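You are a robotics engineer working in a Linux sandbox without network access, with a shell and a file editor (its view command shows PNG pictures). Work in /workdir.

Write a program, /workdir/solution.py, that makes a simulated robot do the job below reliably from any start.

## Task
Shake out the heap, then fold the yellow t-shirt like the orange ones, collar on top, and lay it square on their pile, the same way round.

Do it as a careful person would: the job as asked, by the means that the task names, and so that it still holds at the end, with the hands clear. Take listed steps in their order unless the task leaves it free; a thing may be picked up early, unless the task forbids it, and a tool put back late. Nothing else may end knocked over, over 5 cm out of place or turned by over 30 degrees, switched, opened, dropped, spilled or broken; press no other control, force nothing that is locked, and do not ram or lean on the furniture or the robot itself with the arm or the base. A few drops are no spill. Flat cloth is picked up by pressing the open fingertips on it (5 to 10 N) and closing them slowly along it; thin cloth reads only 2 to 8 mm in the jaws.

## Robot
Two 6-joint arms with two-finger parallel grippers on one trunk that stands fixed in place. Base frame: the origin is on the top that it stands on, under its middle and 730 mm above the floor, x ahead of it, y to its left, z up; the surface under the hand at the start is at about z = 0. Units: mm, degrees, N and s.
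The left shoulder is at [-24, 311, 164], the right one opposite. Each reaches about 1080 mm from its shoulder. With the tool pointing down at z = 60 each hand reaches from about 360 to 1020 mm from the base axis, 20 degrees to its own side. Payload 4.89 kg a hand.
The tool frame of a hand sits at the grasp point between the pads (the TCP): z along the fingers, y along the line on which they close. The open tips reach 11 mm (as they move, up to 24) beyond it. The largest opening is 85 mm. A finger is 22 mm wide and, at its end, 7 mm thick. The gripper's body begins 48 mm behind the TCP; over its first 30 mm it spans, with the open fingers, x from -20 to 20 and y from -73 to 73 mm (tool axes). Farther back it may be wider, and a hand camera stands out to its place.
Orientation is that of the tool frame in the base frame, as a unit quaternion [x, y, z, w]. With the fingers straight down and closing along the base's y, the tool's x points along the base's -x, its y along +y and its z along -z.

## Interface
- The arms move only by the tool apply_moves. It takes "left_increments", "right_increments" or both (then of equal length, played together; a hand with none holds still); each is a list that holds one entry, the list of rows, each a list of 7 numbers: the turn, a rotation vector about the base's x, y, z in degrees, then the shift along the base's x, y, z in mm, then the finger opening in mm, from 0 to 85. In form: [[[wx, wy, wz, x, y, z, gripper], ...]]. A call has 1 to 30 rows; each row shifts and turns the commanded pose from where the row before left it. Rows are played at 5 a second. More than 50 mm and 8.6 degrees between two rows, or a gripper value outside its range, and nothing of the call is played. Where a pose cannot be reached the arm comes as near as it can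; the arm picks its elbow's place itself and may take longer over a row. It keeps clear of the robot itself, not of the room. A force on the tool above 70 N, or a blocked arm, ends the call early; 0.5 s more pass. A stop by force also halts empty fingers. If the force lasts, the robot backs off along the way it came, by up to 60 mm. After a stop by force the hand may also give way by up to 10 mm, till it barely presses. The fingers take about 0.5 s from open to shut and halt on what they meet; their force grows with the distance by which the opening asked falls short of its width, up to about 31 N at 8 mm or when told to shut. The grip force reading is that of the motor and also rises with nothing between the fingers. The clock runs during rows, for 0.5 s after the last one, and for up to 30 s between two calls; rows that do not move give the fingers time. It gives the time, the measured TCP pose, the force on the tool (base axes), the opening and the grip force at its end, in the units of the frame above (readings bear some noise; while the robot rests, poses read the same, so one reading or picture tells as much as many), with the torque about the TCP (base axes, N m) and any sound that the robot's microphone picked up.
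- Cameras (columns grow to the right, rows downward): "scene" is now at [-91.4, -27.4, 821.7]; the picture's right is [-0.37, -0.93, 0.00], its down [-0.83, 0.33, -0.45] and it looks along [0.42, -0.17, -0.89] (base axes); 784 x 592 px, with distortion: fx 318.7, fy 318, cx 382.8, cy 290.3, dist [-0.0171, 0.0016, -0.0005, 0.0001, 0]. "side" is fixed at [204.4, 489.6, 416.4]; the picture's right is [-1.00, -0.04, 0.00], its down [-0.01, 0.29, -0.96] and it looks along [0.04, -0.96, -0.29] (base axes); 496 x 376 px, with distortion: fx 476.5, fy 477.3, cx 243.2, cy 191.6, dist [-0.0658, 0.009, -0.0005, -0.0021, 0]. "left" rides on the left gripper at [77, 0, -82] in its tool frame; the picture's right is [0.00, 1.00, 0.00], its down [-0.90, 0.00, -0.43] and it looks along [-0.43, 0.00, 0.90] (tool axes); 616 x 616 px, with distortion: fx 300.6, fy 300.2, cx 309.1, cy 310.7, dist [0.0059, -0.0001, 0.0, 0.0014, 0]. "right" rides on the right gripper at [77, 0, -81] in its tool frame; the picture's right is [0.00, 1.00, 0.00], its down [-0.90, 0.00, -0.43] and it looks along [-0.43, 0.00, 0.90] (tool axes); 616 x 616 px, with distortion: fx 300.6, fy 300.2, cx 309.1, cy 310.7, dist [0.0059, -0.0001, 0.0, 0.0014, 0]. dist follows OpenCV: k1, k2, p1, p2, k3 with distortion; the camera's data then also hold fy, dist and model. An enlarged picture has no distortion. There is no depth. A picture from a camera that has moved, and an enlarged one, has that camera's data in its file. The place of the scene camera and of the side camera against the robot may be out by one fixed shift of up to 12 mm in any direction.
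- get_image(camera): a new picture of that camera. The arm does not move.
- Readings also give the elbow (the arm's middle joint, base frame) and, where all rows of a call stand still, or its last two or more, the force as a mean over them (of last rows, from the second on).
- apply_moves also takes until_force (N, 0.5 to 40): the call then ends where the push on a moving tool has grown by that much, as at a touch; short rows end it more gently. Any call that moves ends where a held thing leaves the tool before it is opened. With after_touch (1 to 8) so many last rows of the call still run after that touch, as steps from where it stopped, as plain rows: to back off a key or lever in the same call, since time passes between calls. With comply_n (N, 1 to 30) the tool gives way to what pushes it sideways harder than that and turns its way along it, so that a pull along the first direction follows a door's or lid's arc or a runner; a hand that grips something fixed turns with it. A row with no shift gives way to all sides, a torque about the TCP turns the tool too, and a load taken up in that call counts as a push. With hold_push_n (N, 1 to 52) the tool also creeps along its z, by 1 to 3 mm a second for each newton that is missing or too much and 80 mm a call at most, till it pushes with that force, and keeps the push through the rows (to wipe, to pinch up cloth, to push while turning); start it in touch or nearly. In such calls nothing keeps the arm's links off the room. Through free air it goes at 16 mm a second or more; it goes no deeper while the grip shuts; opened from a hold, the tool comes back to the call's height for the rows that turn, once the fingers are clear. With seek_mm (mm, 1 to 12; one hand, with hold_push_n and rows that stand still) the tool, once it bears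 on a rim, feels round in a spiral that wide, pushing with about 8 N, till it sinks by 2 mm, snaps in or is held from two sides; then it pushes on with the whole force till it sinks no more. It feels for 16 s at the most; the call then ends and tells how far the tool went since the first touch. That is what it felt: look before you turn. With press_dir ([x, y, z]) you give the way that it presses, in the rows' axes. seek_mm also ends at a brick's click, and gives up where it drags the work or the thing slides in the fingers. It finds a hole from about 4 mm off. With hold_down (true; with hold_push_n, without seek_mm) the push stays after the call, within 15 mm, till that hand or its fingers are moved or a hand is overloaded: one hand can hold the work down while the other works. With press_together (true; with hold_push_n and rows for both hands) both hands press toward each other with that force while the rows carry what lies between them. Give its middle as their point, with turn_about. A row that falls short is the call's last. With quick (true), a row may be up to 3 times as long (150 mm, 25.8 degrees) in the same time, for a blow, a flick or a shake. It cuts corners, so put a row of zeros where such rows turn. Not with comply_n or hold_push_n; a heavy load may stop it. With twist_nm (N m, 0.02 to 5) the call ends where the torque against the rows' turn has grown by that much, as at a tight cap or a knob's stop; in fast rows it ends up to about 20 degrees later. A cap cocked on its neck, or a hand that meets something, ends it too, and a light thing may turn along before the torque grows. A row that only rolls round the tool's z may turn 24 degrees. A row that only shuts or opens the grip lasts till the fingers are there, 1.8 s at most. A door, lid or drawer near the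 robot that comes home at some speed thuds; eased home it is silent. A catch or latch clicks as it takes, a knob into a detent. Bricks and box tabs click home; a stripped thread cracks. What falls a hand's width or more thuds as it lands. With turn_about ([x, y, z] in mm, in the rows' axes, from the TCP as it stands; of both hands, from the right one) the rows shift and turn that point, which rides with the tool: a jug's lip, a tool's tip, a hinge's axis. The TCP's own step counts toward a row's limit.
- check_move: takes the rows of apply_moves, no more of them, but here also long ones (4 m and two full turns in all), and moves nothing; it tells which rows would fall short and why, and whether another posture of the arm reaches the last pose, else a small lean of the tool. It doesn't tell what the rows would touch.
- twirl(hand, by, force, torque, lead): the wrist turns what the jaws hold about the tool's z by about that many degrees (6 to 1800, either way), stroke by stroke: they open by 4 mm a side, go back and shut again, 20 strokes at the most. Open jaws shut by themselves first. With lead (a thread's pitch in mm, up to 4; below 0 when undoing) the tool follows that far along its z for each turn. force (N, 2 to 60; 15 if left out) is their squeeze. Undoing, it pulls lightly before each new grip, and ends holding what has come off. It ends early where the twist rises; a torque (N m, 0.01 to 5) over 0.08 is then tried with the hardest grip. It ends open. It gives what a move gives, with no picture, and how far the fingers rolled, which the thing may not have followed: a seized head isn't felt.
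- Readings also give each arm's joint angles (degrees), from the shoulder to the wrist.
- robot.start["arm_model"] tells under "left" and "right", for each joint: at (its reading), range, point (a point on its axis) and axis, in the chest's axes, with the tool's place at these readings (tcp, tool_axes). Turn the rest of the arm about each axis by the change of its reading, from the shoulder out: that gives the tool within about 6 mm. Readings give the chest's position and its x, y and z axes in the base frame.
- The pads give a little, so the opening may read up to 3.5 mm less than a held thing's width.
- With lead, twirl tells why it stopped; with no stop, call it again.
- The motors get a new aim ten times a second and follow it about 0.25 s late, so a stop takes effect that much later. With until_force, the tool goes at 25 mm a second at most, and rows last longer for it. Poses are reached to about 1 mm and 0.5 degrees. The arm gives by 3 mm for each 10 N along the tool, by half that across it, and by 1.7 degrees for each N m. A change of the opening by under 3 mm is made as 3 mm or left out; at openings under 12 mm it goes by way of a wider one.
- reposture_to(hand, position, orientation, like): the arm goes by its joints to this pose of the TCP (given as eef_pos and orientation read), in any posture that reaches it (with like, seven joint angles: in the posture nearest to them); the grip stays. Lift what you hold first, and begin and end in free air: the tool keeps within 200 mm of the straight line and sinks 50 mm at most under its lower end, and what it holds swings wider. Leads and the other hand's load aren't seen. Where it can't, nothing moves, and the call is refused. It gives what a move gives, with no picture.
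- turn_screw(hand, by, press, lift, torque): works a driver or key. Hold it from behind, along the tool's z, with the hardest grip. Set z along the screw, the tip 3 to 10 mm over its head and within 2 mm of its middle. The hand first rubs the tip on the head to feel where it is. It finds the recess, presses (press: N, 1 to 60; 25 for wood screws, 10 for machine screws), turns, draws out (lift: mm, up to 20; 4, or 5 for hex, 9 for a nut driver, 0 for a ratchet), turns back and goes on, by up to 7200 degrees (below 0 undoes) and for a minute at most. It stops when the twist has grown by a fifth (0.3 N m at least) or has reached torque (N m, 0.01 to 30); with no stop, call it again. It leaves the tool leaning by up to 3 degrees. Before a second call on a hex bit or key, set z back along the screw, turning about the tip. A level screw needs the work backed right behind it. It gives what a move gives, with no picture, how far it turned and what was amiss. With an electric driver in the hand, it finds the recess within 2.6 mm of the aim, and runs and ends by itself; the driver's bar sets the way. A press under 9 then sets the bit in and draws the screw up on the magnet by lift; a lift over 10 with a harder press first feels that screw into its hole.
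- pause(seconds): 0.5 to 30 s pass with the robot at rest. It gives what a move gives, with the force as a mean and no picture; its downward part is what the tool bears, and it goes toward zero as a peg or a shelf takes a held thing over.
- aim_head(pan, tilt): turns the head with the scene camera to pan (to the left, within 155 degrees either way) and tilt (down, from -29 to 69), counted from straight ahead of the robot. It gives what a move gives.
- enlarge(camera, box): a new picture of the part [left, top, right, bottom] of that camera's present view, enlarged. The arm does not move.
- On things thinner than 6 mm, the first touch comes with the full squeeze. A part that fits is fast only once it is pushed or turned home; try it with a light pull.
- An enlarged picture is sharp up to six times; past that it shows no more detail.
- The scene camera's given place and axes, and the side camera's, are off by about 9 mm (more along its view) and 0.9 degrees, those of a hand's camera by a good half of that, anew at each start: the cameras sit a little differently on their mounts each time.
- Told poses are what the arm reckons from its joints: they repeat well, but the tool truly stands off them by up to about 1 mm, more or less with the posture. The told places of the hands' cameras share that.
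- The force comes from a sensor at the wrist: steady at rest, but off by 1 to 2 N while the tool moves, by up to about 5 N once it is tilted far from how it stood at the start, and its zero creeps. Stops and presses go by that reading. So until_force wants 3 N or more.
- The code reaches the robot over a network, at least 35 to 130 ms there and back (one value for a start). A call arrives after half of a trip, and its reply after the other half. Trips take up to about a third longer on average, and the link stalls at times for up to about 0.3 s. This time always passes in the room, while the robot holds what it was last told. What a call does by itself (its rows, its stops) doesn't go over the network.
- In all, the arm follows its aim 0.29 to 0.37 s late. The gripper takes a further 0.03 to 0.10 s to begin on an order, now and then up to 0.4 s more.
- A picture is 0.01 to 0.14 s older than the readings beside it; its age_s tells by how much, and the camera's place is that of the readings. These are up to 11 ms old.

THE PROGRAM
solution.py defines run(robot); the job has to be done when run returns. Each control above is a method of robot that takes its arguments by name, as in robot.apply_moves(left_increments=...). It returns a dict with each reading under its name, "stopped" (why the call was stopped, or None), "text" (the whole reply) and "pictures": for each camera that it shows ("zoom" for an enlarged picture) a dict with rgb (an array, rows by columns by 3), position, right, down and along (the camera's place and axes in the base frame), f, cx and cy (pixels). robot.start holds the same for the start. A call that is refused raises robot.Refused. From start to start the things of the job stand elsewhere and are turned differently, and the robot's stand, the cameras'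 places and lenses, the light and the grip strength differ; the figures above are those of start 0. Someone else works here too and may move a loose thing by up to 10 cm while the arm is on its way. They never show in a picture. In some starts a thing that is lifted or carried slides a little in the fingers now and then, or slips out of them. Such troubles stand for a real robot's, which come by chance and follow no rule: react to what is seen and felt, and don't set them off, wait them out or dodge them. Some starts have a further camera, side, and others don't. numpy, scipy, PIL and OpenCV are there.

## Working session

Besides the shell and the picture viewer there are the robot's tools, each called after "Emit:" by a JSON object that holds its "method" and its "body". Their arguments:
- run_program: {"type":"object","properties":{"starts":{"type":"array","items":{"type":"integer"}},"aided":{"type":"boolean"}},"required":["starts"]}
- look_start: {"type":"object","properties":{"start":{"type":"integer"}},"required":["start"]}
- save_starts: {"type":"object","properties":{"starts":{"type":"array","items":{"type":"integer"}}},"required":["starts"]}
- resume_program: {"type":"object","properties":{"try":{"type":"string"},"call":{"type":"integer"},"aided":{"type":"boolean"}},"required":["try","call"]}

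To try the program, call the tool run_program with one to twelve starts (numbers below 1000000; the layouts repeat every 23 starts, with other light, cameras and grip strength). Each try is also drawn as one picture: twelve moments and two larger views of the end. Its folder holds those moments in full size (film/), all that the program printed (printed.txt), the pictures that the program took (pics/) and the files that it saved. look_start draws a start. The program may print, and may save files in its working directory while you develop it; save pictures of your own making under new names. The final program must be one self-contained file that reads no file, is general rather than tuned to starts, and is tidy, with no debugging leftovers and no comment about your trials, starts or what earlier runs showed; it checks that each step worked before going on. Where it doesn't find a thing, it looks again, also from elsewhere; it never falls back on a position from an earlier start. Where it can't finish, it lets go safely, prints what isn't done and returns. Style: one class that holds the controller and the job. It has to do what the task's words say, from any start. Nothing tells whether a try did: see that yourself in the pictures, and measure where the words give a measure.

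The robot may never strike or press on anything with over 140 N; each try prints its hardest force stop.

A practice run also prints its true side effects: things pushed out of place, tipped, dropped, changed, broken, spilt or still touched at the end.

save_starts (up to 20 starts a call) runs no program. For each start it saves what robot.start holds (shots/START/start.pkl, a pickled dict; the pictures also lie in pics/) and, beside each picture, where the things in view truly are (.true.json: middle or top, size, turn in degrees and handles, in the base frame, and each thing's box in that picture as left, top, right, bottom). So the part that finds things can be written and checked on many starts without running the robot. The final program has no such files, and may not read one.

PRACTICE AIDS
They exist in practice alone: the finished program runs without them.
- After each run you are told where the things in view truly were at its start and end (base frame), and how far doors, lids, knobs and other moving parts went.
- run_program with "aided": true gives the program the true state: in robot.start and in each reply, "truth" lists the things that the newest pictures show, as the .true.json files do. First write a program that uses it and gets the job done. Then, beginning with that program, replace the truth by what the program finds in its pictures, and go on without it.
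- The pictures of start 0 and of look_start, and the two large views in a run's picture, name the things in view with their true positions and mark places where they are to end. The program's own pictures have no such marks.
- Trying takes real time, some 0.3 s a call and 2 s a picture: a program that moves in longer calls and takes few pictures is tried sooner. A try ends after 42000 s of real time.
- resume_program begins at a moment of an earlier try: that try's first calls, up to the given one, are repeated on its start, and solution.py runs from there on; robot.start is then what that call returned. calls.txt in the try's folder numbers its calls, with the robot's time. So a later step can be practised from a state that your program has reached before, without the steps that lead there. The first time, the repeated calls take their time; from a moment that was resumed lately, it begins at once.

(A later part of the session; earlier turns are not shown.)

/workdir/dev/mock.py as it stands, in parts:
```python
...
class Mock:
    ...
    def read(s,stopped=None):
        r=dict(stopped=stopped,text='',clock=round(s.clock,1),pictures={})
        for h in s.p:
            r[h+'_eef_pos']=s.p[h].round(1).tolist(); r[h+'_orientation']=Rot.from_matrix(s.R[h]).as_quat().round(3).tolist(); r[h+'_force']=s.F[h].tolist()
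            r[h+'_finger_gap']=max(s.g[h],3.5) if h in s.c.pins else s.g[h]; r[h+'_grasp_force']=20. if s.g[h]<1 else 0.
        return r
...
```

View /workdir/tmp/m1.png

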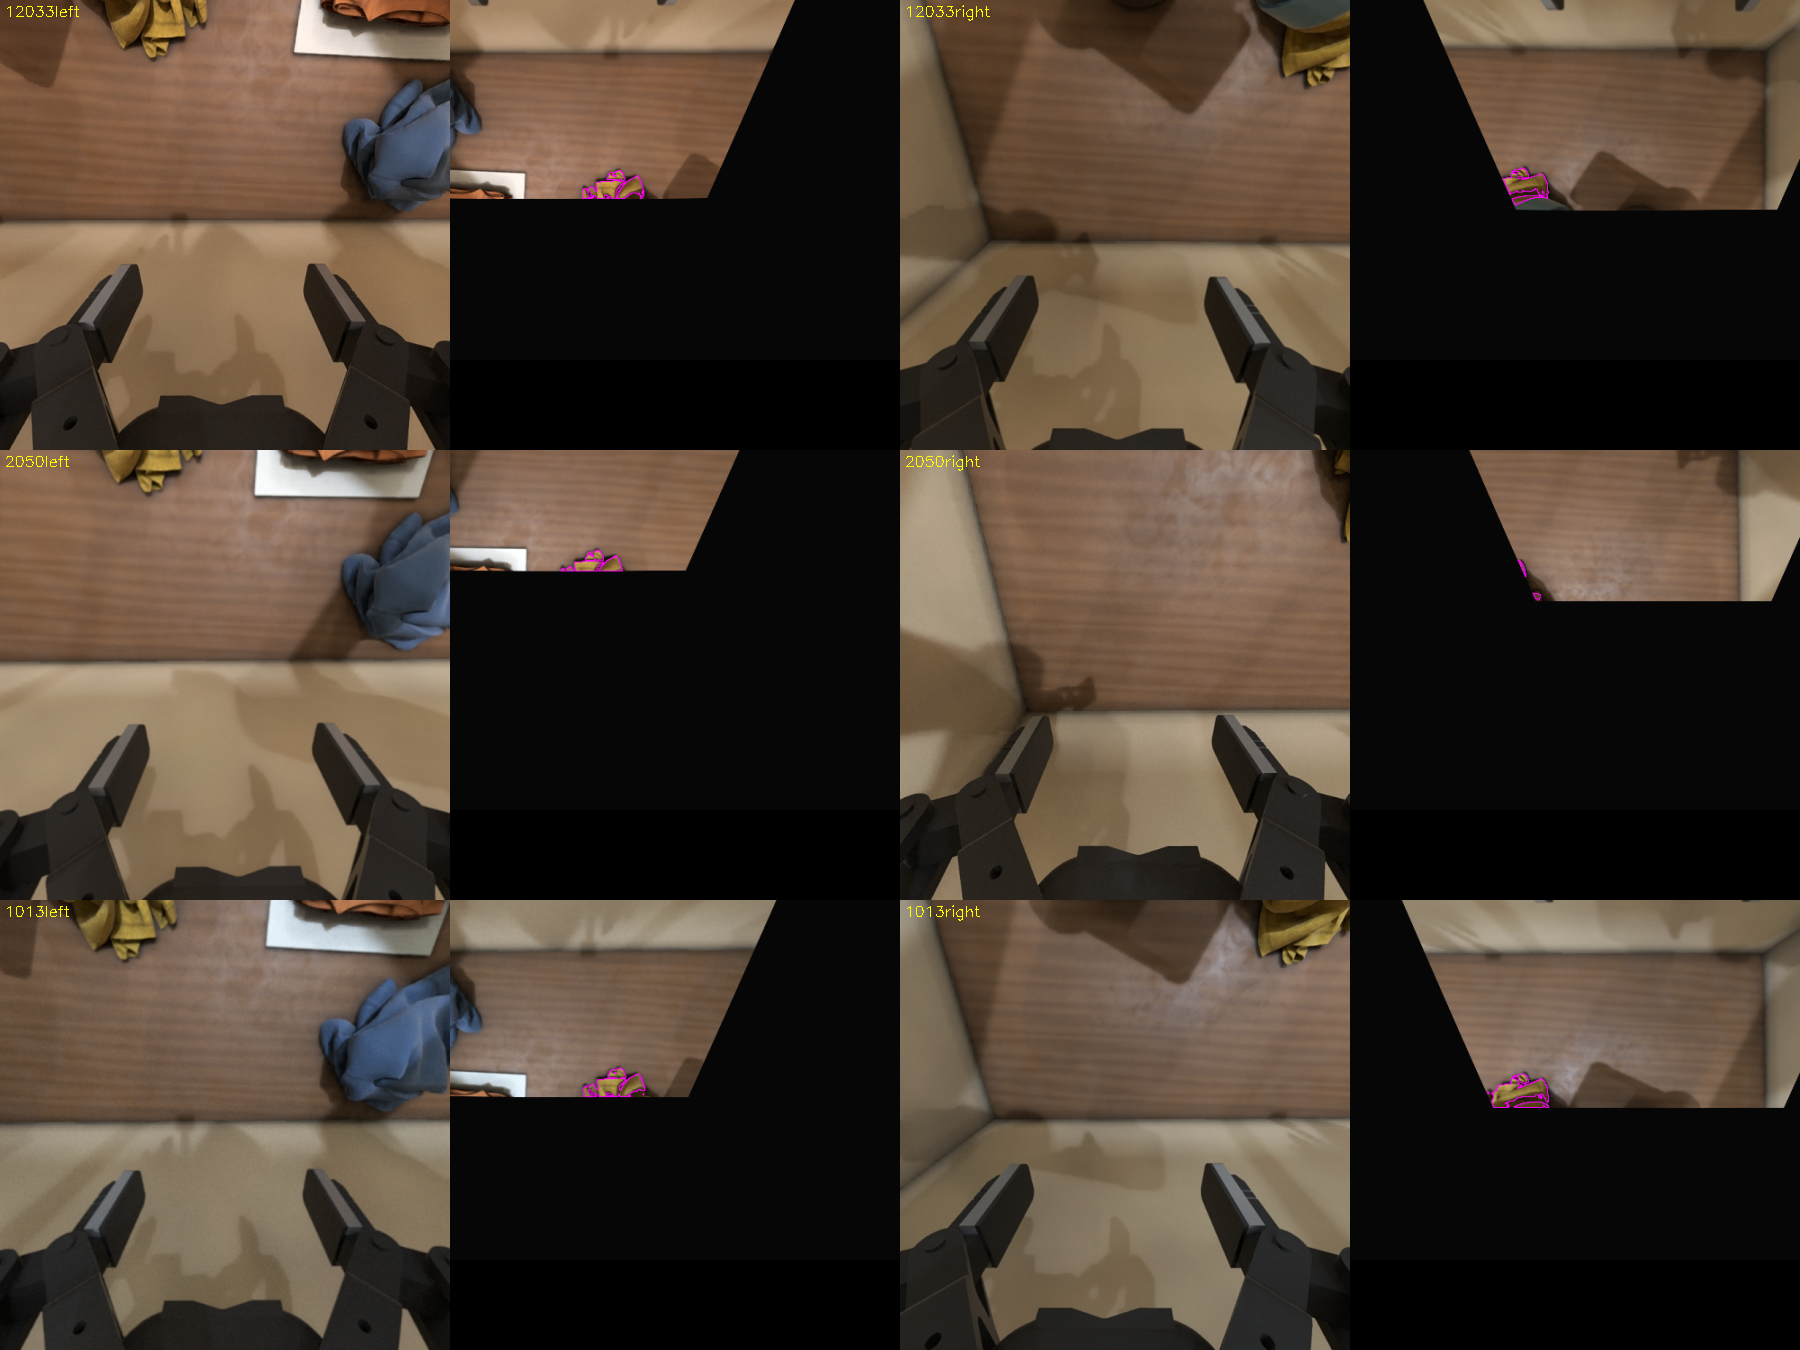

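```bash
cd /workdir; ls -d runs/* | sed 's/_start.*//' | sort | uniq -c | tr '\n' ' '; echo; for d in runs/011* runs/012* runs/013* runs/020*; do ls -la --time-style=full-iso $d | tail -n +4 | awk '{print $6,$7,$9}' | tr '\n' ';'; echo; grep -h "KEYS\|END" $d/log.txt | sed 's/\[.*\]//' | cut -c1-200; done; for s in 8066 4147; do tail -32 runs/022_start$s/calls.txt | tr '\n' ';'; echo; done
```

```text
      1 runs/004      12 runs/005      12 runs/006       1 runs/007      12 runs/008       4 runs/009      12 runs/010       1 runs/011       1 runs/012       1 runs/013       1 runs/014       6 runs/015       8 runs/016      12 runs/017      12 runs/018      12 runs/019      12 runs/021      12 runs/022 
1970-01-01 00:00:00.000000000 calls.txt;1970-01-01 00:00:00.000000000 film.png;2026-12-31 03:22:18.533849593 log.txt;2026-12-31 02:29:57.820558814 printed.txt;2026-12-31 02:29:57.182791432 solution.py;
KEYS )}
END 1798687338.53
1970-01-01 00:00:00.000000000 calls.txt;1970-01-01 00:00:00.000000000 film.png;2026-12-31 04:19:36.815315295 log.txt;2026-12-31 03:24:08.945925456 printed.txt;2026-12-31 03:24:08.451563871 solution.py;
KEYS )}
END 1798690776.82
1970-01-01 00:00:00.000000000 calls.txt;1970-01-01 00:00:00.000000000 film.png;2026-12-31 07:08:10.876598990 log.txt;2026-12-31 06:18:47.390979947 printed.txt;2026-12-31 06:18:46.816919992 solution.py;
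KEYS )}
END 1798700890.88

30 58.9 s apply_moves;31 63.0 s apply_moves;32 67.0 s apply_moves;33 70.1 s apply_moves;34 70.2 s get_image;35 70.4 s get_image;36 74.0 s apply_moves;37 77.5 s apply_moves;38 83.4 s apply_moves;39 87.5 s apply_moves;40 90.0 s apply_moves;41 90.1 s get_image;42 95.1 s apply_moves;43 99.2 s apply_moves;44 99.3 s get_image;45 99.5 s get_image;46 102.7 s apply_moves;47 105.4 s apply_moves;48 111.3 s apply_moves;49 113.7 s apply_moves;50 116.1 s apply_moves;51 121.6 s apply_moves;52 124.4 s apply_moves;53 124.5 s get_image;54 124.6 s get_image;55 127.7 s apply_moves;56 132.2 s apply_moves;57 133.5 s apply_moves;58 138.6 s apply_moves;59 141.3 s apply_moves;60 144.1 s apply_moves;61 144.2 s get_image;
36 82.8 s apply_moves;37 87.5 s apply_moves;38 92.3 s apply_moves;39 95.8 s apply_moves;40 95.9 s get_image;41 96.0 s get_image;42 99.4 s apply_moves;43 102.1 s apply_moves;44 108.1 s apply_moves;45 111.4 s apply_moves;46 113.5 s apply_moves;47 113.6 s get_image;48 119.0 s apply_moves;49 122.3 s apply_moves;50 122.3 s get_image;51 122.4 s get_image;52 124.7 s apply_moves;53 127.2 s apply_moves;54 133.1 s apply_moves;55 134.5 s apply_moves;56 136.9 s apply_moves;57 141.5 s apply_moves;58 144.3 s apply_moves;59 144.4 s get_image;60 144.5 s get_image;61 147.5 s apply_moves;62 151.9 s apply_moves;63 153.2 s apply_moves;64 158.0 s apply_moves;65 160.7 s apply_moves;66 164.0 s apply_moves;67 164.0 s get_image;
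ls: cannot access 'runs/020*': No such file or directory
grep: runs/020*/log.txt: No such file or directory
```

```bash
cd /workdir; cat > tmp/seq5.py <<'E'
import glob,re,numpy as np,collections
rows=[]
for d in sorted(glob.glob('runs/021_*')):
    L=open(d+'/log.txt').read().split('\n'); t0=0; prev=None; phase='survey'
    calls=[]
    for i,l in enumerate(L):
        if l.startswith('== '): phase=l.split()[1]
        m=re.match(r'#(\d+) t=([\d.]+|None) real=(\d+) (\w+) \[(\d*)\] (\{.*?\})(.*)',l)
        if m:
            t=float(m.group(2)) if m.group(2)!='None' else t0
            hands=[x.strip() for x in L[i+1:i+3] if x.startswith('      ') and x.strip().startswith(('left','right'))]
            calls.append(dict(d=d[-7:],n=int(m.group(1)),dt=t-t0,real=int(m.group(3)),name=m.group(4),rows=m.group(5),opt=m.group(6),txt=m.group(7),hands=hands,phase=phase)); t0=t
    rows+=calls
for a,b in zip(rows,rows[1:]):
    if 'hold_push' in a['opt'] and a['d'] in ('start27','start33','start46'): print(b['d'],b['n'],'%.1f'%a['dt'],'%.1f'%b['dt'],b['real'],b['txt'][:100],a['hands'],b['hands'][-1][-30:])
tot=collections.Counter(); rt=collections.Counter()
for r in rows: tot[r['phase']]+=r['dt']; rt[r['phase']]+=r['real']
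print({k:(round(v),round(rt[k]/v)) for k,v in tot.items()})
s=[(b['dt'],b['real']) for a,b in zip(rows,rows[1:]) if 'hold_push' in a['opt']]
s=np.array(s); print(len(s),(s[:,0]>3).mean(),s[s[:,0]>3].mean(0),s[s[:,0]<3].mean(0))
E
python3 tmp/seq5.py | cut -c1-260
```

```text
start27 18 3.5 1.2 187    ['right [141, -209, 16, 75, -5, -19] F [-0.4, -0.9, 9.1] gap 10.8'] 19] F [0.0, -0.3, 0.0] gap 7.3
start27 24 3.1 5.8 253    ['right [273, -300, 4, -89, 1, -20] F [0.7, 0.0, 9.3] gap 10.8'] ] F [-0.1, -0.3, -0.4] gap 3.5
start27 29 3.0 1.3 88    ['left [298, -73, 0, -79, 0, 0] F [0.4, 0.8, 7.7] gap 9.1'] 0] F [0.2, -1.1, -0.2] gap 5.2
start27 39 2.9 1.5 110    ['left [431, 67, 7, 32, 9, 5] F [0.6, -1.5, 6.4] gap 8.8', 'right [213, -149, 3, 28, 1, 0] F [1.5, 0.5, 7.1] gap 9.1'] 0] F [-0.4, -0.2, 0.0] gap 3.5
start27 50 3.1 1.6 71    ['right [230, 23, 1, -46, 0, 0] F [0.8, -0.2, 8.0] gap 9.1'] ] F [-0.1, -0.3, -0.1] gap 2.8
start27 56 3.2 5.9 326    ['right [399, -107, 2, 46, 0, 0] F [1.4, 0.0, 7.8] gap 10.5']  0] F [-0.3, 0.2, 0.0] gap 3.5
start27 62 2.7 1.7 100    ['right [353, -134, 3, -85, 0, 0] F [0.2, -1.2, 8.6] gap 10.1'] ] F [-0.5, -0.3, -0.4] gap 3.8
start27 67 3.0 1.3 53    ['left [269, -123, 3, -69, 0, 0] F [1.1, -0.5, 6.9] gap 9.4'] 0] F [0.2, -1.1, -0.2] gap 3.8
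start27 78 3.1 5.8 328    ['right [249, -9, 2, -23, 0, 0] F [0.7, 0.0, 5.6] gap 10.1'] ] F [-0.1, -0.2, -0.2] gap 3.8
start27 83 2.5 1.3 46    ['left [348, -83, 2, -90, 0, 0] F [0.1, -0.6, 7.5] gap 11.2'] 0] F [0.8, -0.4, -0.2] gap 4.9
start27 93 2.7 2.5 149    ['left [477, -11, 8, 4, 30, 2] F [1.1, -2.7, 7.7] gap 10.1', 'right [208, -212, 5, 12, -10, -2] F [1.2, 0.9, 5.9] gap 11.2'] 2] F [0.7, -0.4, -0.4] gap 4.9
start27 103 6.6 1.5 66    ['left [207, 46, 0, -84, 0, 0] F [0.2, -0.6, 0.2] gap 25.9', 'right [194, -318, 8, 29, -26, -15] F [0.6, -0.3, 2.3] gap 23.1'] 5] F [1.1, -0.3, -0.9] gap 8.0
start27 113 2.9 1.6 40    ['left [250, 24, 2, -85, 0, 0] F [1.1, 0.0, 6.0] gap 10.1', 'right [283, -378, 7, 85, -3, -30] F [-0.7, -0.6, 7.1] gap 9.1'] 0] F [0.1, -0.2, -1.2] gap 3.8
start27 123 4.3 1.3 81    ['left [360, -149, 5, -181, 5, -1] F [0.6, 0.0, 8.6] gap 12.2', 'right [259, -145, 7, -1, 20, 0] F [-1.1, -0.5, 9.4] gap 10.5']  0] F [-0.8, 0.3, 0.2] gap 6.3
start27 140 6.5 1.7 60    ['right [139, 125, 58, 90, 0, 10] F [-1.0, 0.6, 8.5] gap 10.8'] 10] F [-0.3, 0.1, 0.4] gap 3.8
start27 147 3.2 5.9 96    ['right [333, -138, 2, -64, 0, 0] F [1.3, -0.4, 6.0] gap 10.5'] ] F [-0.2, -0.2, -0.2] gap 3.5
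start27 152 3.1 1.8 51    ['left [398, -103, 5, 60, 6, 8] F [1.4, -1.1, 9.2] gap 10.8']  9] F [0.6, -0.9, 0.0] gap 3.8
start27 162 3.1 6.5 168    ['left [450, -458, 7, -42, 23, -20] F [0.7, 2.2, 7.1] gap 10.8', 'right [209, -219, 4, -68, 4, -9] F [1.9, 0.4, 6.3] gap 10.8'] -9] F [0.1, 0.4, -0.9] gap 3.1
start27 172 2.7 2.6 117    ['left [388, 43, 3, 84, 0, 0] F [-1.1, -1.6, 8.9] gap 10.5', 'right [351, -371, 3, 84, 0, 0] F [0.6, 0.5, 4.8] gap 9.4'] 0] F [-0.4, 0.4, -0.2] gap 3.5
start27 182 3.3 1.9 69    ['left [354, -148, 5, -178, 11, 0] F [0.6, -0.5, 2.1] gap 31.8', 'right [255, -150, 7, 2, 20, 2] F [-0.6, 0.6, 3.5] gap 30.8']  2] F [-0.9, 0.5, 0.1] gap 8.0
start33 18 2.5 5.9 651    ['right [224, -219, 6, 54, -5, -8] F [1.3, -1.0, 7.2] gap 10.0'] -8] F [0.2, 0.2, -0.4] gap 3.6
start33 24 3.3 6.8 354    ['right [512, -92, 3, 87, 0, 0] F [1.2, 0.8, 7.2] gap 10.3'] 0] F [0.3, -0.2, -0.4] gap 4.0
start33 30 2.8 1.3 107    ['right [442, -88, 4, -50, 0, 0] F [0.2, -0.6, 6.5] gap 11.5']  0] F [-0.2, 0.3, 0.0] gap 6.5
start33 36 3.1 1.7 108    ['right [441, -108, 2, -50, 0, 0] F [0.2, -1.4, 5.3] gap 10.3'] ] F [-0.4, -0.4, -0.2] gap 4.3
start33 41 3.2 5.9 326    ['left [536, -79, 3, 40, 0, 0] F [-0.1, 0.5, 8.2] gap 10.8'] ] F [-0.1, -0.1, -0.4] gap 4.3
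start33 51 3.0 5.9 277    ['right [393, -227, 3, 16, 0, 0] F [0.7, -0.7, 7.9] gap 10.8'] 0] F [-0.3, 0.1, -0.1] gap 4.0
start33 56 2.8 5.9 250    ['left [477, -29, 3, -79, 0, 0] F [1.1, 0.6, 7.5] gap 10.0'] 0] F [0.0, -0.1, -0.6] gap 2.9
start33 66 2.8 5.9 202    ['left [597, 81, 6, 28, 18, 9] F [2.3, 0.5, 9.5] gap 10.3', 'right [311, -170, 2, 22, 0, 0] F [0.3, -0.8, 5.7] gap 11.2'] 0] F [0.0, -0.1, -1.4] gap 3.6
start33 76 3.1 6.0 342    ['left [349, -48, 3, -58, 0, 0] F [0.8, 0.8, 7.2] gap 10.0', 'right [243, -315, 5, -101, -3, -19] F [1.4, -0.5, 6.1] gap 10.0'] 19] F [0.3, 0.4, -0.5] gap 4.0
start33 86 3.2 5.9 272    ['left [391, -78, 3, 77, 0, 0] F [0.8, -0.1, 6.5] gap 10.3', 'right [300, -471, 6, 87, 1, 20] F [1.7, 0.9, 7.4] gap 10.8'] 0] F [-0.1, 0.2, -0.1] gap 3.6
start33 96 4.0 5.9 213    ['left [468, -284, 5, -181, -4, 0] F [-0.3, 1.0, 9.2] gap 10.8', 'right [369, -280, 6, -1, 10, 0] F [0.4, 0.1, 7.3] gap 10.8'] ] F [-0.1, -0.8, -0.6] gap 6.5
start46 18 2.7 6.0 686    ['right [223, -219, 6, 57, -5, -9] F [1.7, 0.8, 6.0] gap 11.9'] 8] F [0.2, -0.6, -0.3] gap 3.7
start46 24 2.6 6.0 279    ['right [520, -102, 2, 88, 0, 0] F [0.5, 0.5, 7.1] gap 11.2'] 0] F [0.3, -0.2, -0.6] gap 4.1
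start46 30 3.0 1.9 137    ['right [469, -77, 2, -43, 0, 0] F [0.4, -1.6, 7.4] gap 10.9'] 0] F [0.6, -1.0, -0.1] gap 3.7
start46 35 3.2 6.0 405    ['left [468, -47, 3, -73, 0, 0] F [-0.3, 0.6, 6.7] gap 10.5'] ] F [-0.5, -0.2, -1.1] gap 3.7
start46 45 8.0 6.1 295    ['left [620, 43, 7, 21, 28, 11] F [2.3, 2.6, 8.9] gap 11.6', 'right [329, -180, 2, 18, 0, 0] F [-2.6, -2.0, 13.9] gap 11.6'] ] F [-0.4, -1.2, -0.4] gap 4.1
start46 55 2.6 6.0 334    ['left [425, -71, 3, 77, 0, 0] F [0.1, 0.8, 8.4] gap 11.6', 'right [332, -487, 3, 76, 3, 10] F [1.8, -1.7, 8.2] gap 11.6'] ] F [-0.2, -0.5, -0.7] gap 3.7
start46 65 3.5 1.4 85    ['left [483, -281, 5, -182, -4, 0] F [-1.0, 0.8, 10.1] gap 11.9', 'right [383, -276, 5, -2, 10, 0] F [0.1, -0.5, 9.0] gap 11.6'] 0] F [0.0, -0.5, -0.3] gap 6.8
{'survey': (184, 4), 'shake_out': (1193, 51), 'spread': (1016, 38), 'fold_sides': (203, 34), 'stack': (294, 46), 'check_pile': (64, 24), 'set_down': (6, 4), 'unfold': (23, 43)}
127 0.5905511811023622 [  5.98133333 327.78666667] [  1.70384615 110.13461538]
```

```bash
cd /workdir; for s in 27 31 40 41 46; do echo == $s; awk '/== stack/{f=1} /== check_pile/{f=0} f' runs/021_start$s/log.txt | grep -v "truth\|get_image" | cut -c1-130 | grep "left\|right\|waist" | head -12; done; grep -h "^hold" runs/021_*/log.txt | grep True, | sort | uniq -c
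```

```text
== 27
waist 8299.24 [-5, 20]
pinch {'left': [358.0, -147.0], 'right': [256.0, -145.0]}
      left [358, -147, 6, -181, 5, 0] F [0.3, -0.6, 0.2] gap 60.5
      right [256, -145, 10, -1, 20, 0] F [-0.1, 0.2, 0.8] gap 60.5
      left [360, -149, 5, -181, 5, -1] F [0.6, 0.0, 8.6] gap 12.2
      right [259, -145, 7, -1, 20, 0] F [-1.1, -0.5, 9.4] gap 10.5
      left [360, -147, 12, -181, 5, -1] F [0.6, -0.4, -0.1] gap 6.6
      right [258, -145, 16, -1, 20, 0] F [-0.8, 0.3, 0.2] gap 6.3
      left [244, 247, 267, -92, 0, 0] F [0.5, -0.6, -0.5] gap 6.6
      right [241, 143, 267, 88, 1, 25] F [0.2, 0.3, 0.8] gap 5.9
      left [-17, 258, 67, -92, 26, 14] F [1.0, -1.0, 0.0] gap 6.6
      right [-21, 152, 68, 88, -41, 12] F [2.6, -0.2, 2.1] gap 5.9
== 31
waist 3425.52 [-10, 20]
pinch {'left': [473.0, -200.0], 'right': [362.0, -206.0]}
      left [473, -201, 7, -177, 10, 1] F [-0.3, 0.1, -1.3] gap 60.1
      right [362, -206, 9, 3, 20, 1] F [-0.2, -0.7, 0.0] gap 60.1
      left [476, -201, 5, -177, 10, 0] F [0.2, 0.5, 10.2] gap 11.7
      right [365, -206, 7, 3, 20, 1] F [0.6, -0.2, 6.6] gap 11.7
      left [475, -200, 12, -177, 10, 0] F [-0.9, -0.3, -1.7] gap 6.6
      right [364, -206, 16, 3, 20, 1] F [-0.1, -0.3, 0.4] gap 6.2
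      left [402, 258, 272, -93, 0, 5] F [-0.3, 0.1, -0.6] gap 6.2
      right [396, 144, 271, 87, 2, 24] F [0.8, 0.7, 1.2] gap 6.2
      left [135, 273, 67, -93, 5, 26] F [1.1, -1.1, 0.0] gap 6.6
      right [128, 159, 68, 87, 6, 39] F [1.6, 0.2, 3.8] gap 6.2
== 40
waist 2250.74 [-5, 15]
pinch {'left': [474.0, -222.0], 'right': [366.0, -227.0]}
      left [474, -223, 6, -178, 5, 0] F [0.1, -0.3, 0.2] gap 60.0
      right [367, -227, 8, 2, 15, 1] F [-0.2, 1.0, 0.7] gap 60.0
      left [476, -224, 4, -178, 5, 0] F [0.6, 0.8, 9.1] gap 11.5
      right [369, -227, 7, 2, 15, 1] F [-0.7, 0.7, 7.3] gap 10.1
      left [475, -223, 11, -178, 5, 0] F [0.0, -0.1, -0.5] gap 6.0
      right [367, -227, 15, 2, 15, 1] F [-0.1, 1.0, -0.5] gap 6.0
      left [408, 219, 267, -96, 0, 0] F [-0.1, -0.2, -0.6] gap 6.0
      right [398, 108, 267, 84, 2, 20] F [0.2, 0.7, 0.4] gap 6.0
      left [147, 244, 68, -96, 8, 13] F [-0.5, 0.2, 0.4] gap 6.0
      right [136, 136, 67, 85, 6, 24] F [0.7, 0.6, 1.0] gap 5.5
== 41
waist 9581.81 [-10, 20]
pinch {'left': [422.0, -179.0], 'right': [317.0, -182.0]}
      left [422, -179, 7, -178, 10, 0] F [0.4, -0.8, -0.3] gap 60.5
      right [317, -183, 9, 2, 20, 1] F [-0.8, 0.4, 0.6] gap 59.5
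      left [425, -180, 6, -178, 10, 0] F [0.1, -0.5, 9.7] gap 11.2
      right [321, -182, 8, 2, 20, 1] F [0.7, 1.7, 11.1] gap 11.9
      left [424, -179, 13, -178, 10, 0] F [-0.3, -0.5, -0.7] gap 6.1
      right [320, -183, 16, 2, 20, 1] F [-0.9, 0.6, 0.1] gap 5.1
      left [309, 249, 268, -94, 0, 5] F [-0.1, -0.6, 0.2] gap 6.1
      right [301, 142, 268, 86, 2, 25] F [-0.4, -0.2, -0.1] gap 5.1
      left [46, 268, 67, -94, 26, 28] F [0.4, -0.8, 3.7] gap 6.1
      right [38, 160, 68, 86, -21, 39] F [1.8, -0.4, 3.6] gap 5.1
== 46
waist 1463.34 [5, 10]
pinch {'left': [482.0, -279.0], 'right': [380.0, -276.0]}
      left [482, -280, 7, -182, -5, 0] F [-0.9, -0.4, -0.6] gap 59.5
      right [380, -276, 7, -2, 10, 0] F [-0.2, -0.3, 0.1] gap 59.8
      left [483, -281, 5, -182, -4, 0] F [-1.0, 0.8, 10.1] gap 11.9
      right [383, -276, 5, -2, 10, 0] F [0.1, -0.5, 9.0] gap 11.6
      left [482, -280, 10, -182, -5, 0] F [-0.7, 0.0, -1.2] gap 6.5
      right [382, -276, 13, -2, 10, 0] F [0.0, -0.5, -0.3] gap 6.8
      left [416, 184, 272, -87, 1, -10] F [-0.3, -0.2, -0.9] gap 6.1
      right [421, 80, 272, 93, -1, 15] F [-0.3, 0.4, 0.4] gap 6.5
      left [148, 172, 67, -87, 5, -5] F [0.5, 0.3, 0.3] gap 6.1
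      right [153, 69, 68, 93, 14, 21] F [0.4, -0.4, 1.1] gap 6.5
      8 hold (True, -1) True
      9 hold (True, 1) True
```

```bash
cd /workdir; cat > tmp/seq6.py <<'E'
import sys,glob,re,json,numpy as np
def T(a): a=np.radians(a); return np.array([[np.cos(a),np.sin(a)],[-np.sin(a),np.cos(a)]])
for d in sorted(glob.glob('runs/021_*')):
    pose={};phase='';last=None;way=None;seen=None
    for l in open(d+'/log.txt'):
        s=l.strip()
        m=re.match(r'(left|right) (\[.*?\]) F',s)
        if m: pose[m.group(1)]=np.array(json.loads(m.group(2)))
        if s.startswith('hold (True'): way=s
        if s.startswith('== '): phase=s.split()[1]
        if s.startswith('waist'): print(d[5:],way,s); first=True
        if s.startswith('pinch') and phase=='stack':
            g=eval(s[6:]); L,R=np.array(g['left']),np.array(g['right']); c=(L+R)/2; a=np.degrees(np.arctan2(*(L-R)[::-1]))-90
            P=(np.array(last['own_corners']+[last['neck']])[:,:2]-c)@T(a).T
            print('   strip hem',P[:2].round().astype(int).tolist(),'sleeves',P[2:4].round().astype(int).tolist(),'neck',P[4].round().astype(int).tolist(),'corners',((np.array(last['corners'])[:,:2]-c)@T(a).T).round().astype(int).tolist())
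            frame=None
        if s.startswith('truth'):
            y=[x for x in json.loads(s[6:]) if x['name'].startswith('yellow')]
            if y: last=y[0]
            if y and phase=='stack' and pose['left'][2]>50 and pose['left'][2]<300 and (pose['left'].tolist()!=seen):
                seen=pose['left'].tolist()
                L,R=pose['left'][:2],pose['right'][:2]; c=(L+R)/2; a=np.degrees(np.arctan2(*(L-R)[::-1]))-90
                Q=np.array(last['own_corners']+[last['neck']]); P=np.c_[(Q[:,:2]-c)@T(a).T,Q[:,2]].round().astype(int)
                print('   z=%3d hem'%pose['left'][2],P[:2].tolist(),'sleeves',P[2:4].tolist(),'neck',P[4].tolist(),' diff %.0f'%(P[:2,1].mean()-P[4,1]),'top',last['top_z'])
E
python3 tmp/seq6.py
```

```text
021_start27 hold (True, -1) True waist 8299.24 [-5, 20]
   strip hem [[-238, 41], [-205, -17]] sleeves [[168, 59], [119, -48]] neck [230, 2] corners [[225, -100], [231, 75], [-237, 97], [-233, -79]]
   z=267 hem [[-7, 61, 48], [3, -39, 59]] sleeves [[5, 43, 99], [-5, -3, 117]] neck [17, 7, 56]  diff 4 top 292.0
   z= 67 hem [[204, 48, 55], [185, -62, 59]] sleeves [[162, 30, 57], [138, -12, 53]] neck [203, -14, 50]  diff 7 top 96.0
021_start27 hold (True, 1) True waist 10048.22 [-10, 20]
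   strip hem [[-235, 34], [-221, -56]] sleeves [[146, 67], [141, -57]] neck [232, 6] corners [[-235, -66], [235, -66], [228, 88], [-236, 98]]
   z=265 hem [[-24, 51, 50], [5, -57, 52]] sleeves [[-18, 16, 93], [21, -38, 130]] neck [14, 3, 59]  diff -6 top 291.0
   z= 67 hem [[200, 38, 55], [186, -87, 56]] sleeves [[160, 3, 53], [117, -56, 61]] neck [201, -10, 52]  diff -14 top 93.0
021_start28 hold (True, -1) True waist 988.47 [5, 10]
   strip hem [[-216, 24], [-235, -36]] sleeves [[127, 62], [148, -64]] neck [230, -2] corners [[231, -94], [226, 92], [-222, 89], [-238, -94]]
   z=266 hem [[-7, 52, 52], [-13, -49, 50]] sleeves [[0, 45, 138], [-10, -31, 105]] neck [16, -10, 57]  diff 12 top 292.0
   z= 67 hem [[202, 68, 59], [205, -52, 55]] sleeves [[126, 54, 61], [156, -31, 54]] neck [210, -4, 52]  diff 12 top 94.0
021_start31 hold (True, 1) True waist 3425.52 [-10, 20]
   strip hem [[-240, 49], [-234, -13]] sleeves [[138, 53], [133, -60]] neck [235, -5] corners [[-237, -91], [229, -98], [228, 93], [-241, 100]]
   z=272 hem [[-1, 64, 55], [5, -21, 51]] sleeves [[-6, 17, 107], [16, -41, 141]] neck [19, 2, 59]  diff 20 top 297.0
   z= 67 hem [[199, 68, 58], [200, -24, 56]] sleeves [[153, 15, 54], [125, -42, 63]] neck [207, -5, 55]  diff 27 top 100.0
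021_start31 hold (True, 1) True waist 3494.77 [-10, 20]
   strip hem [[-217, 26], [-247, -41]] sleeves [[121, 61], [170, -4]] neck [232, -5] corners [[-251, -77], [219, -98], [234, 83], [-232, 96]]
   z=269 hem [[-5, 55, 63], [-15, -83, 29]] sleeves [[9, 18, 123], [6, 34, 86]] neck [22, -10, 55]  diff -4 top 292.0
   z= 68 hem [[187, 59, 58], [221, -79, 52]] sleeves [[136, 19, 61], [170, 36, 56]] neck [209, -12, 52]  diff 2 top 94.0
021_start32 hold (True, -1) True waist 444.64 [-5, 25]
   strip hem [[-237, 41], [-234, -43]] sleeves [[135, 63], [135, -65]] neck [227, 2] corners [[226, -91], [216, 100], [-242, 93], [-240, -106]]
   z=265 hem [[2, 50, 41], [1, -59, 37]] sleeves [[7, 47, 115], [-30, -10, 116]] neck [17, -4, 56]  diff -0 top 288.0
   z= 67 hem [[210, 44, 58], [212, -67, 61]] sleeves [[149, 41, 61], [138, -11, 53]] neck [209, -5, 53]  diff -6 top 91.0
021_start33 hold (True, -1) True waist 1258.62 [5, 10]
   strip hem [[-234, 53], [-235, -15]] sleeves [[144, 65], [124, -45]] neck [232, -2] corners [[223, -91], [229, 87], [-237, 80], [-244, -86]]
   z=269 hem [[-15, 39, 50], [3, -25, 47]] sleeves [[16, 61, 138], [7, -21, 111]] neck [31, 2, 59]  diff 5 top 295.0
   z= 68 hem [[204, 49, 55], [205, -26, 60]] sleeves [[132, 64, 69], [150, -24, 59]] neck [209, 3, 54]  diff 8 top 93.0
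021_start35 hold (True, -1) True waist 735.97 [5, 10]
   strip hem [[-224, 58], [-235, -44]] sleeves [[148, 39], [134, -53]] neck [232, 12] corners [[-240, -88], [220, -88], [246, 67], [-233, 74]]
   z=266 hem [[9, 41, 46], [-12, -56, 49]] sleeves [[14, 22, 131], [-19, -18, 117]] neck [8, 9, 56]  diff -16 top 294.0
   z= 68 hem [[207, 61, 58], [204, -63, 62]] sleeves [[131, 26, 75], [144, -17, 53]] neck [207, 15, 52]  diff -16 top 95.0
021_start38 hold (True, -1) True waist 939.38 [-5, 20]
   strip hem [[-226, 39], [-223, -63]] sleeves [[147, 47], [137, -17]] neck [230, 10] corners [[218, -98], [243, 62], [-226, 94], [-234, -87]]
   z=266 hem [[-10, 53, 55], [-8, -54, 59]] sleeves [[29, 29, 122], [-10, 46, 101]] neck [31, 4, 52]  diff -4 top 289.0
   z= 68 hem [[197, 66, 59], [194, -53, 61]] sleeves [[143, 25, 74], [155, 53, 65]] neck [210, 4, 50]  diff 2 top 96.0
021_start40 hold (True, 1) True waist 2250.74 [-5, 15]
   strip hem [[-231, 35], [-227, -36]] sleeves [[137, 64], [147, -58]] neck [232, -3] corners [[-231, -91], [229, -93], [224, 95], [-234, 95]]
   z=267 hem [[14, 93, 58], [-1, -40, 50]] sleeves [[-26, -4, 102], [22, -39, 118]] neck [22, 0, 60]  diff 26 top 292.0
   z= 68 hem [[196, 101, 55], [203, -44, 57]] sleeves [[155, -2, 57], [149, -36, 66]] neck [208, -1, 53]  diff 30 top 93.0
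021_start41 hold (True, 1) True waist 9581.81 [-10, 20]
   strip hem [[-233, 44], [-230, -46]] sleeves [[127, 57], [137, -41]] neck [232, 5] corners [[-217, -90], [228, -93], [226, 97], [-237, 87]]
   z=268 hem [[-1, 92, 57], [3, -38, 45]] sleeves [[-8, 33, 129], [25, -14, 127]] neck [34, 3, 60]  diff 24 top 293.0
   z= 67 hem [[200, 94, 57], [204, -43, 53]] sleeves [[124, 39, 60], [140, -13, 61]] neck [207, 1, 50]  diff 24 top 100.0
021_start41 hold (True, 1) True waist 12289.37 [-10, 20]
   strip hem [[-239, 42], [-234, -23]] sleeves [[135, 54], [140, -51]] neck [231, 0] corners [[-233, -93], [220, -101], [222, 94], [-244, 94]]
   z=267 hem [[-3, 88, 43], [0, -32, 52]] sleeves [[-15, 3, 109], [18, -13, 125]] neck [21, 2, 53]  diff 26 top 291.0
   z= 68 hem [[212, 85, 61], [196, -56, 57]] sleeves [[139, 2, 53], [132, -21, 67]] neck [204, -13, 52]  diff 28 top 98.0
021_start43 hold (True, 1) True waist 2429.81 [-5, 20]
   strip hem [[-246, 42], [-228, -24]] sleeves [[135, 63], [130, -64]] neck [233, 12] corners [[-222, -92], [227, -92], [223, 97], [-247, 93]]
   z=267 hem [[-9, 66, 42], [-2, -10, 48]] sleeves [[-15, 39, 130], [13, -59, 139]] neck [25, -1, 51]  diff 29 top 291.0
   z= 68 hem [[207, 72, 57], [204, -12, 56]] sleeves [[125, 44, 59], [129, -58, 67]] neck [216, -7, 54]  diff 37 top 96.0
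021_start46 hold (True, -1) True waist 1463.34 [5, 10]
   strip hem [[-234, 13], [-240, -32]] sleeves [[137, 67], [128, -61]] neck [230, -3] corners [[-243, -96], [226, -93], [226, 87], [-246, 78]]
   z=272 hem [[-10, 28, 53], [-2, -49, 51]] sleeves [[19, 64, 149], [2, -35, 139]] neck [20, 4, 64]  diff -14 top 299.0
   z= 67 hem [[202, 31, 55], [206, -64, 58]] sleeves [[126, 60, 70], [125, -41, 55]] neck [207, -2, 54]  diff -14 top 93.0
021_start48 hold (True, 1) True waist 1901.01 [0, 10]
   strip hem [[-238, 44], [-233, -20]] sleeves [[134, 56], [125, -32]] neck [231, -2] corners [[-232, -97], [219, -102], [218, 93], [-242, 95]]
   z=270 hem [[-10, 51, 52], [-3, -41, 50]] sleeves [[-20, -1, 126], [16, -12, 134]] neck [22, -15, 60]  diff 20 top 296.0
   z= 68 hem [[198, 50, 62], [207, -47, 59]] sleeves [[137, 4, 58], [128, -9, 75]] neck [207, -14, 55]  diff 16 top 91.0
```

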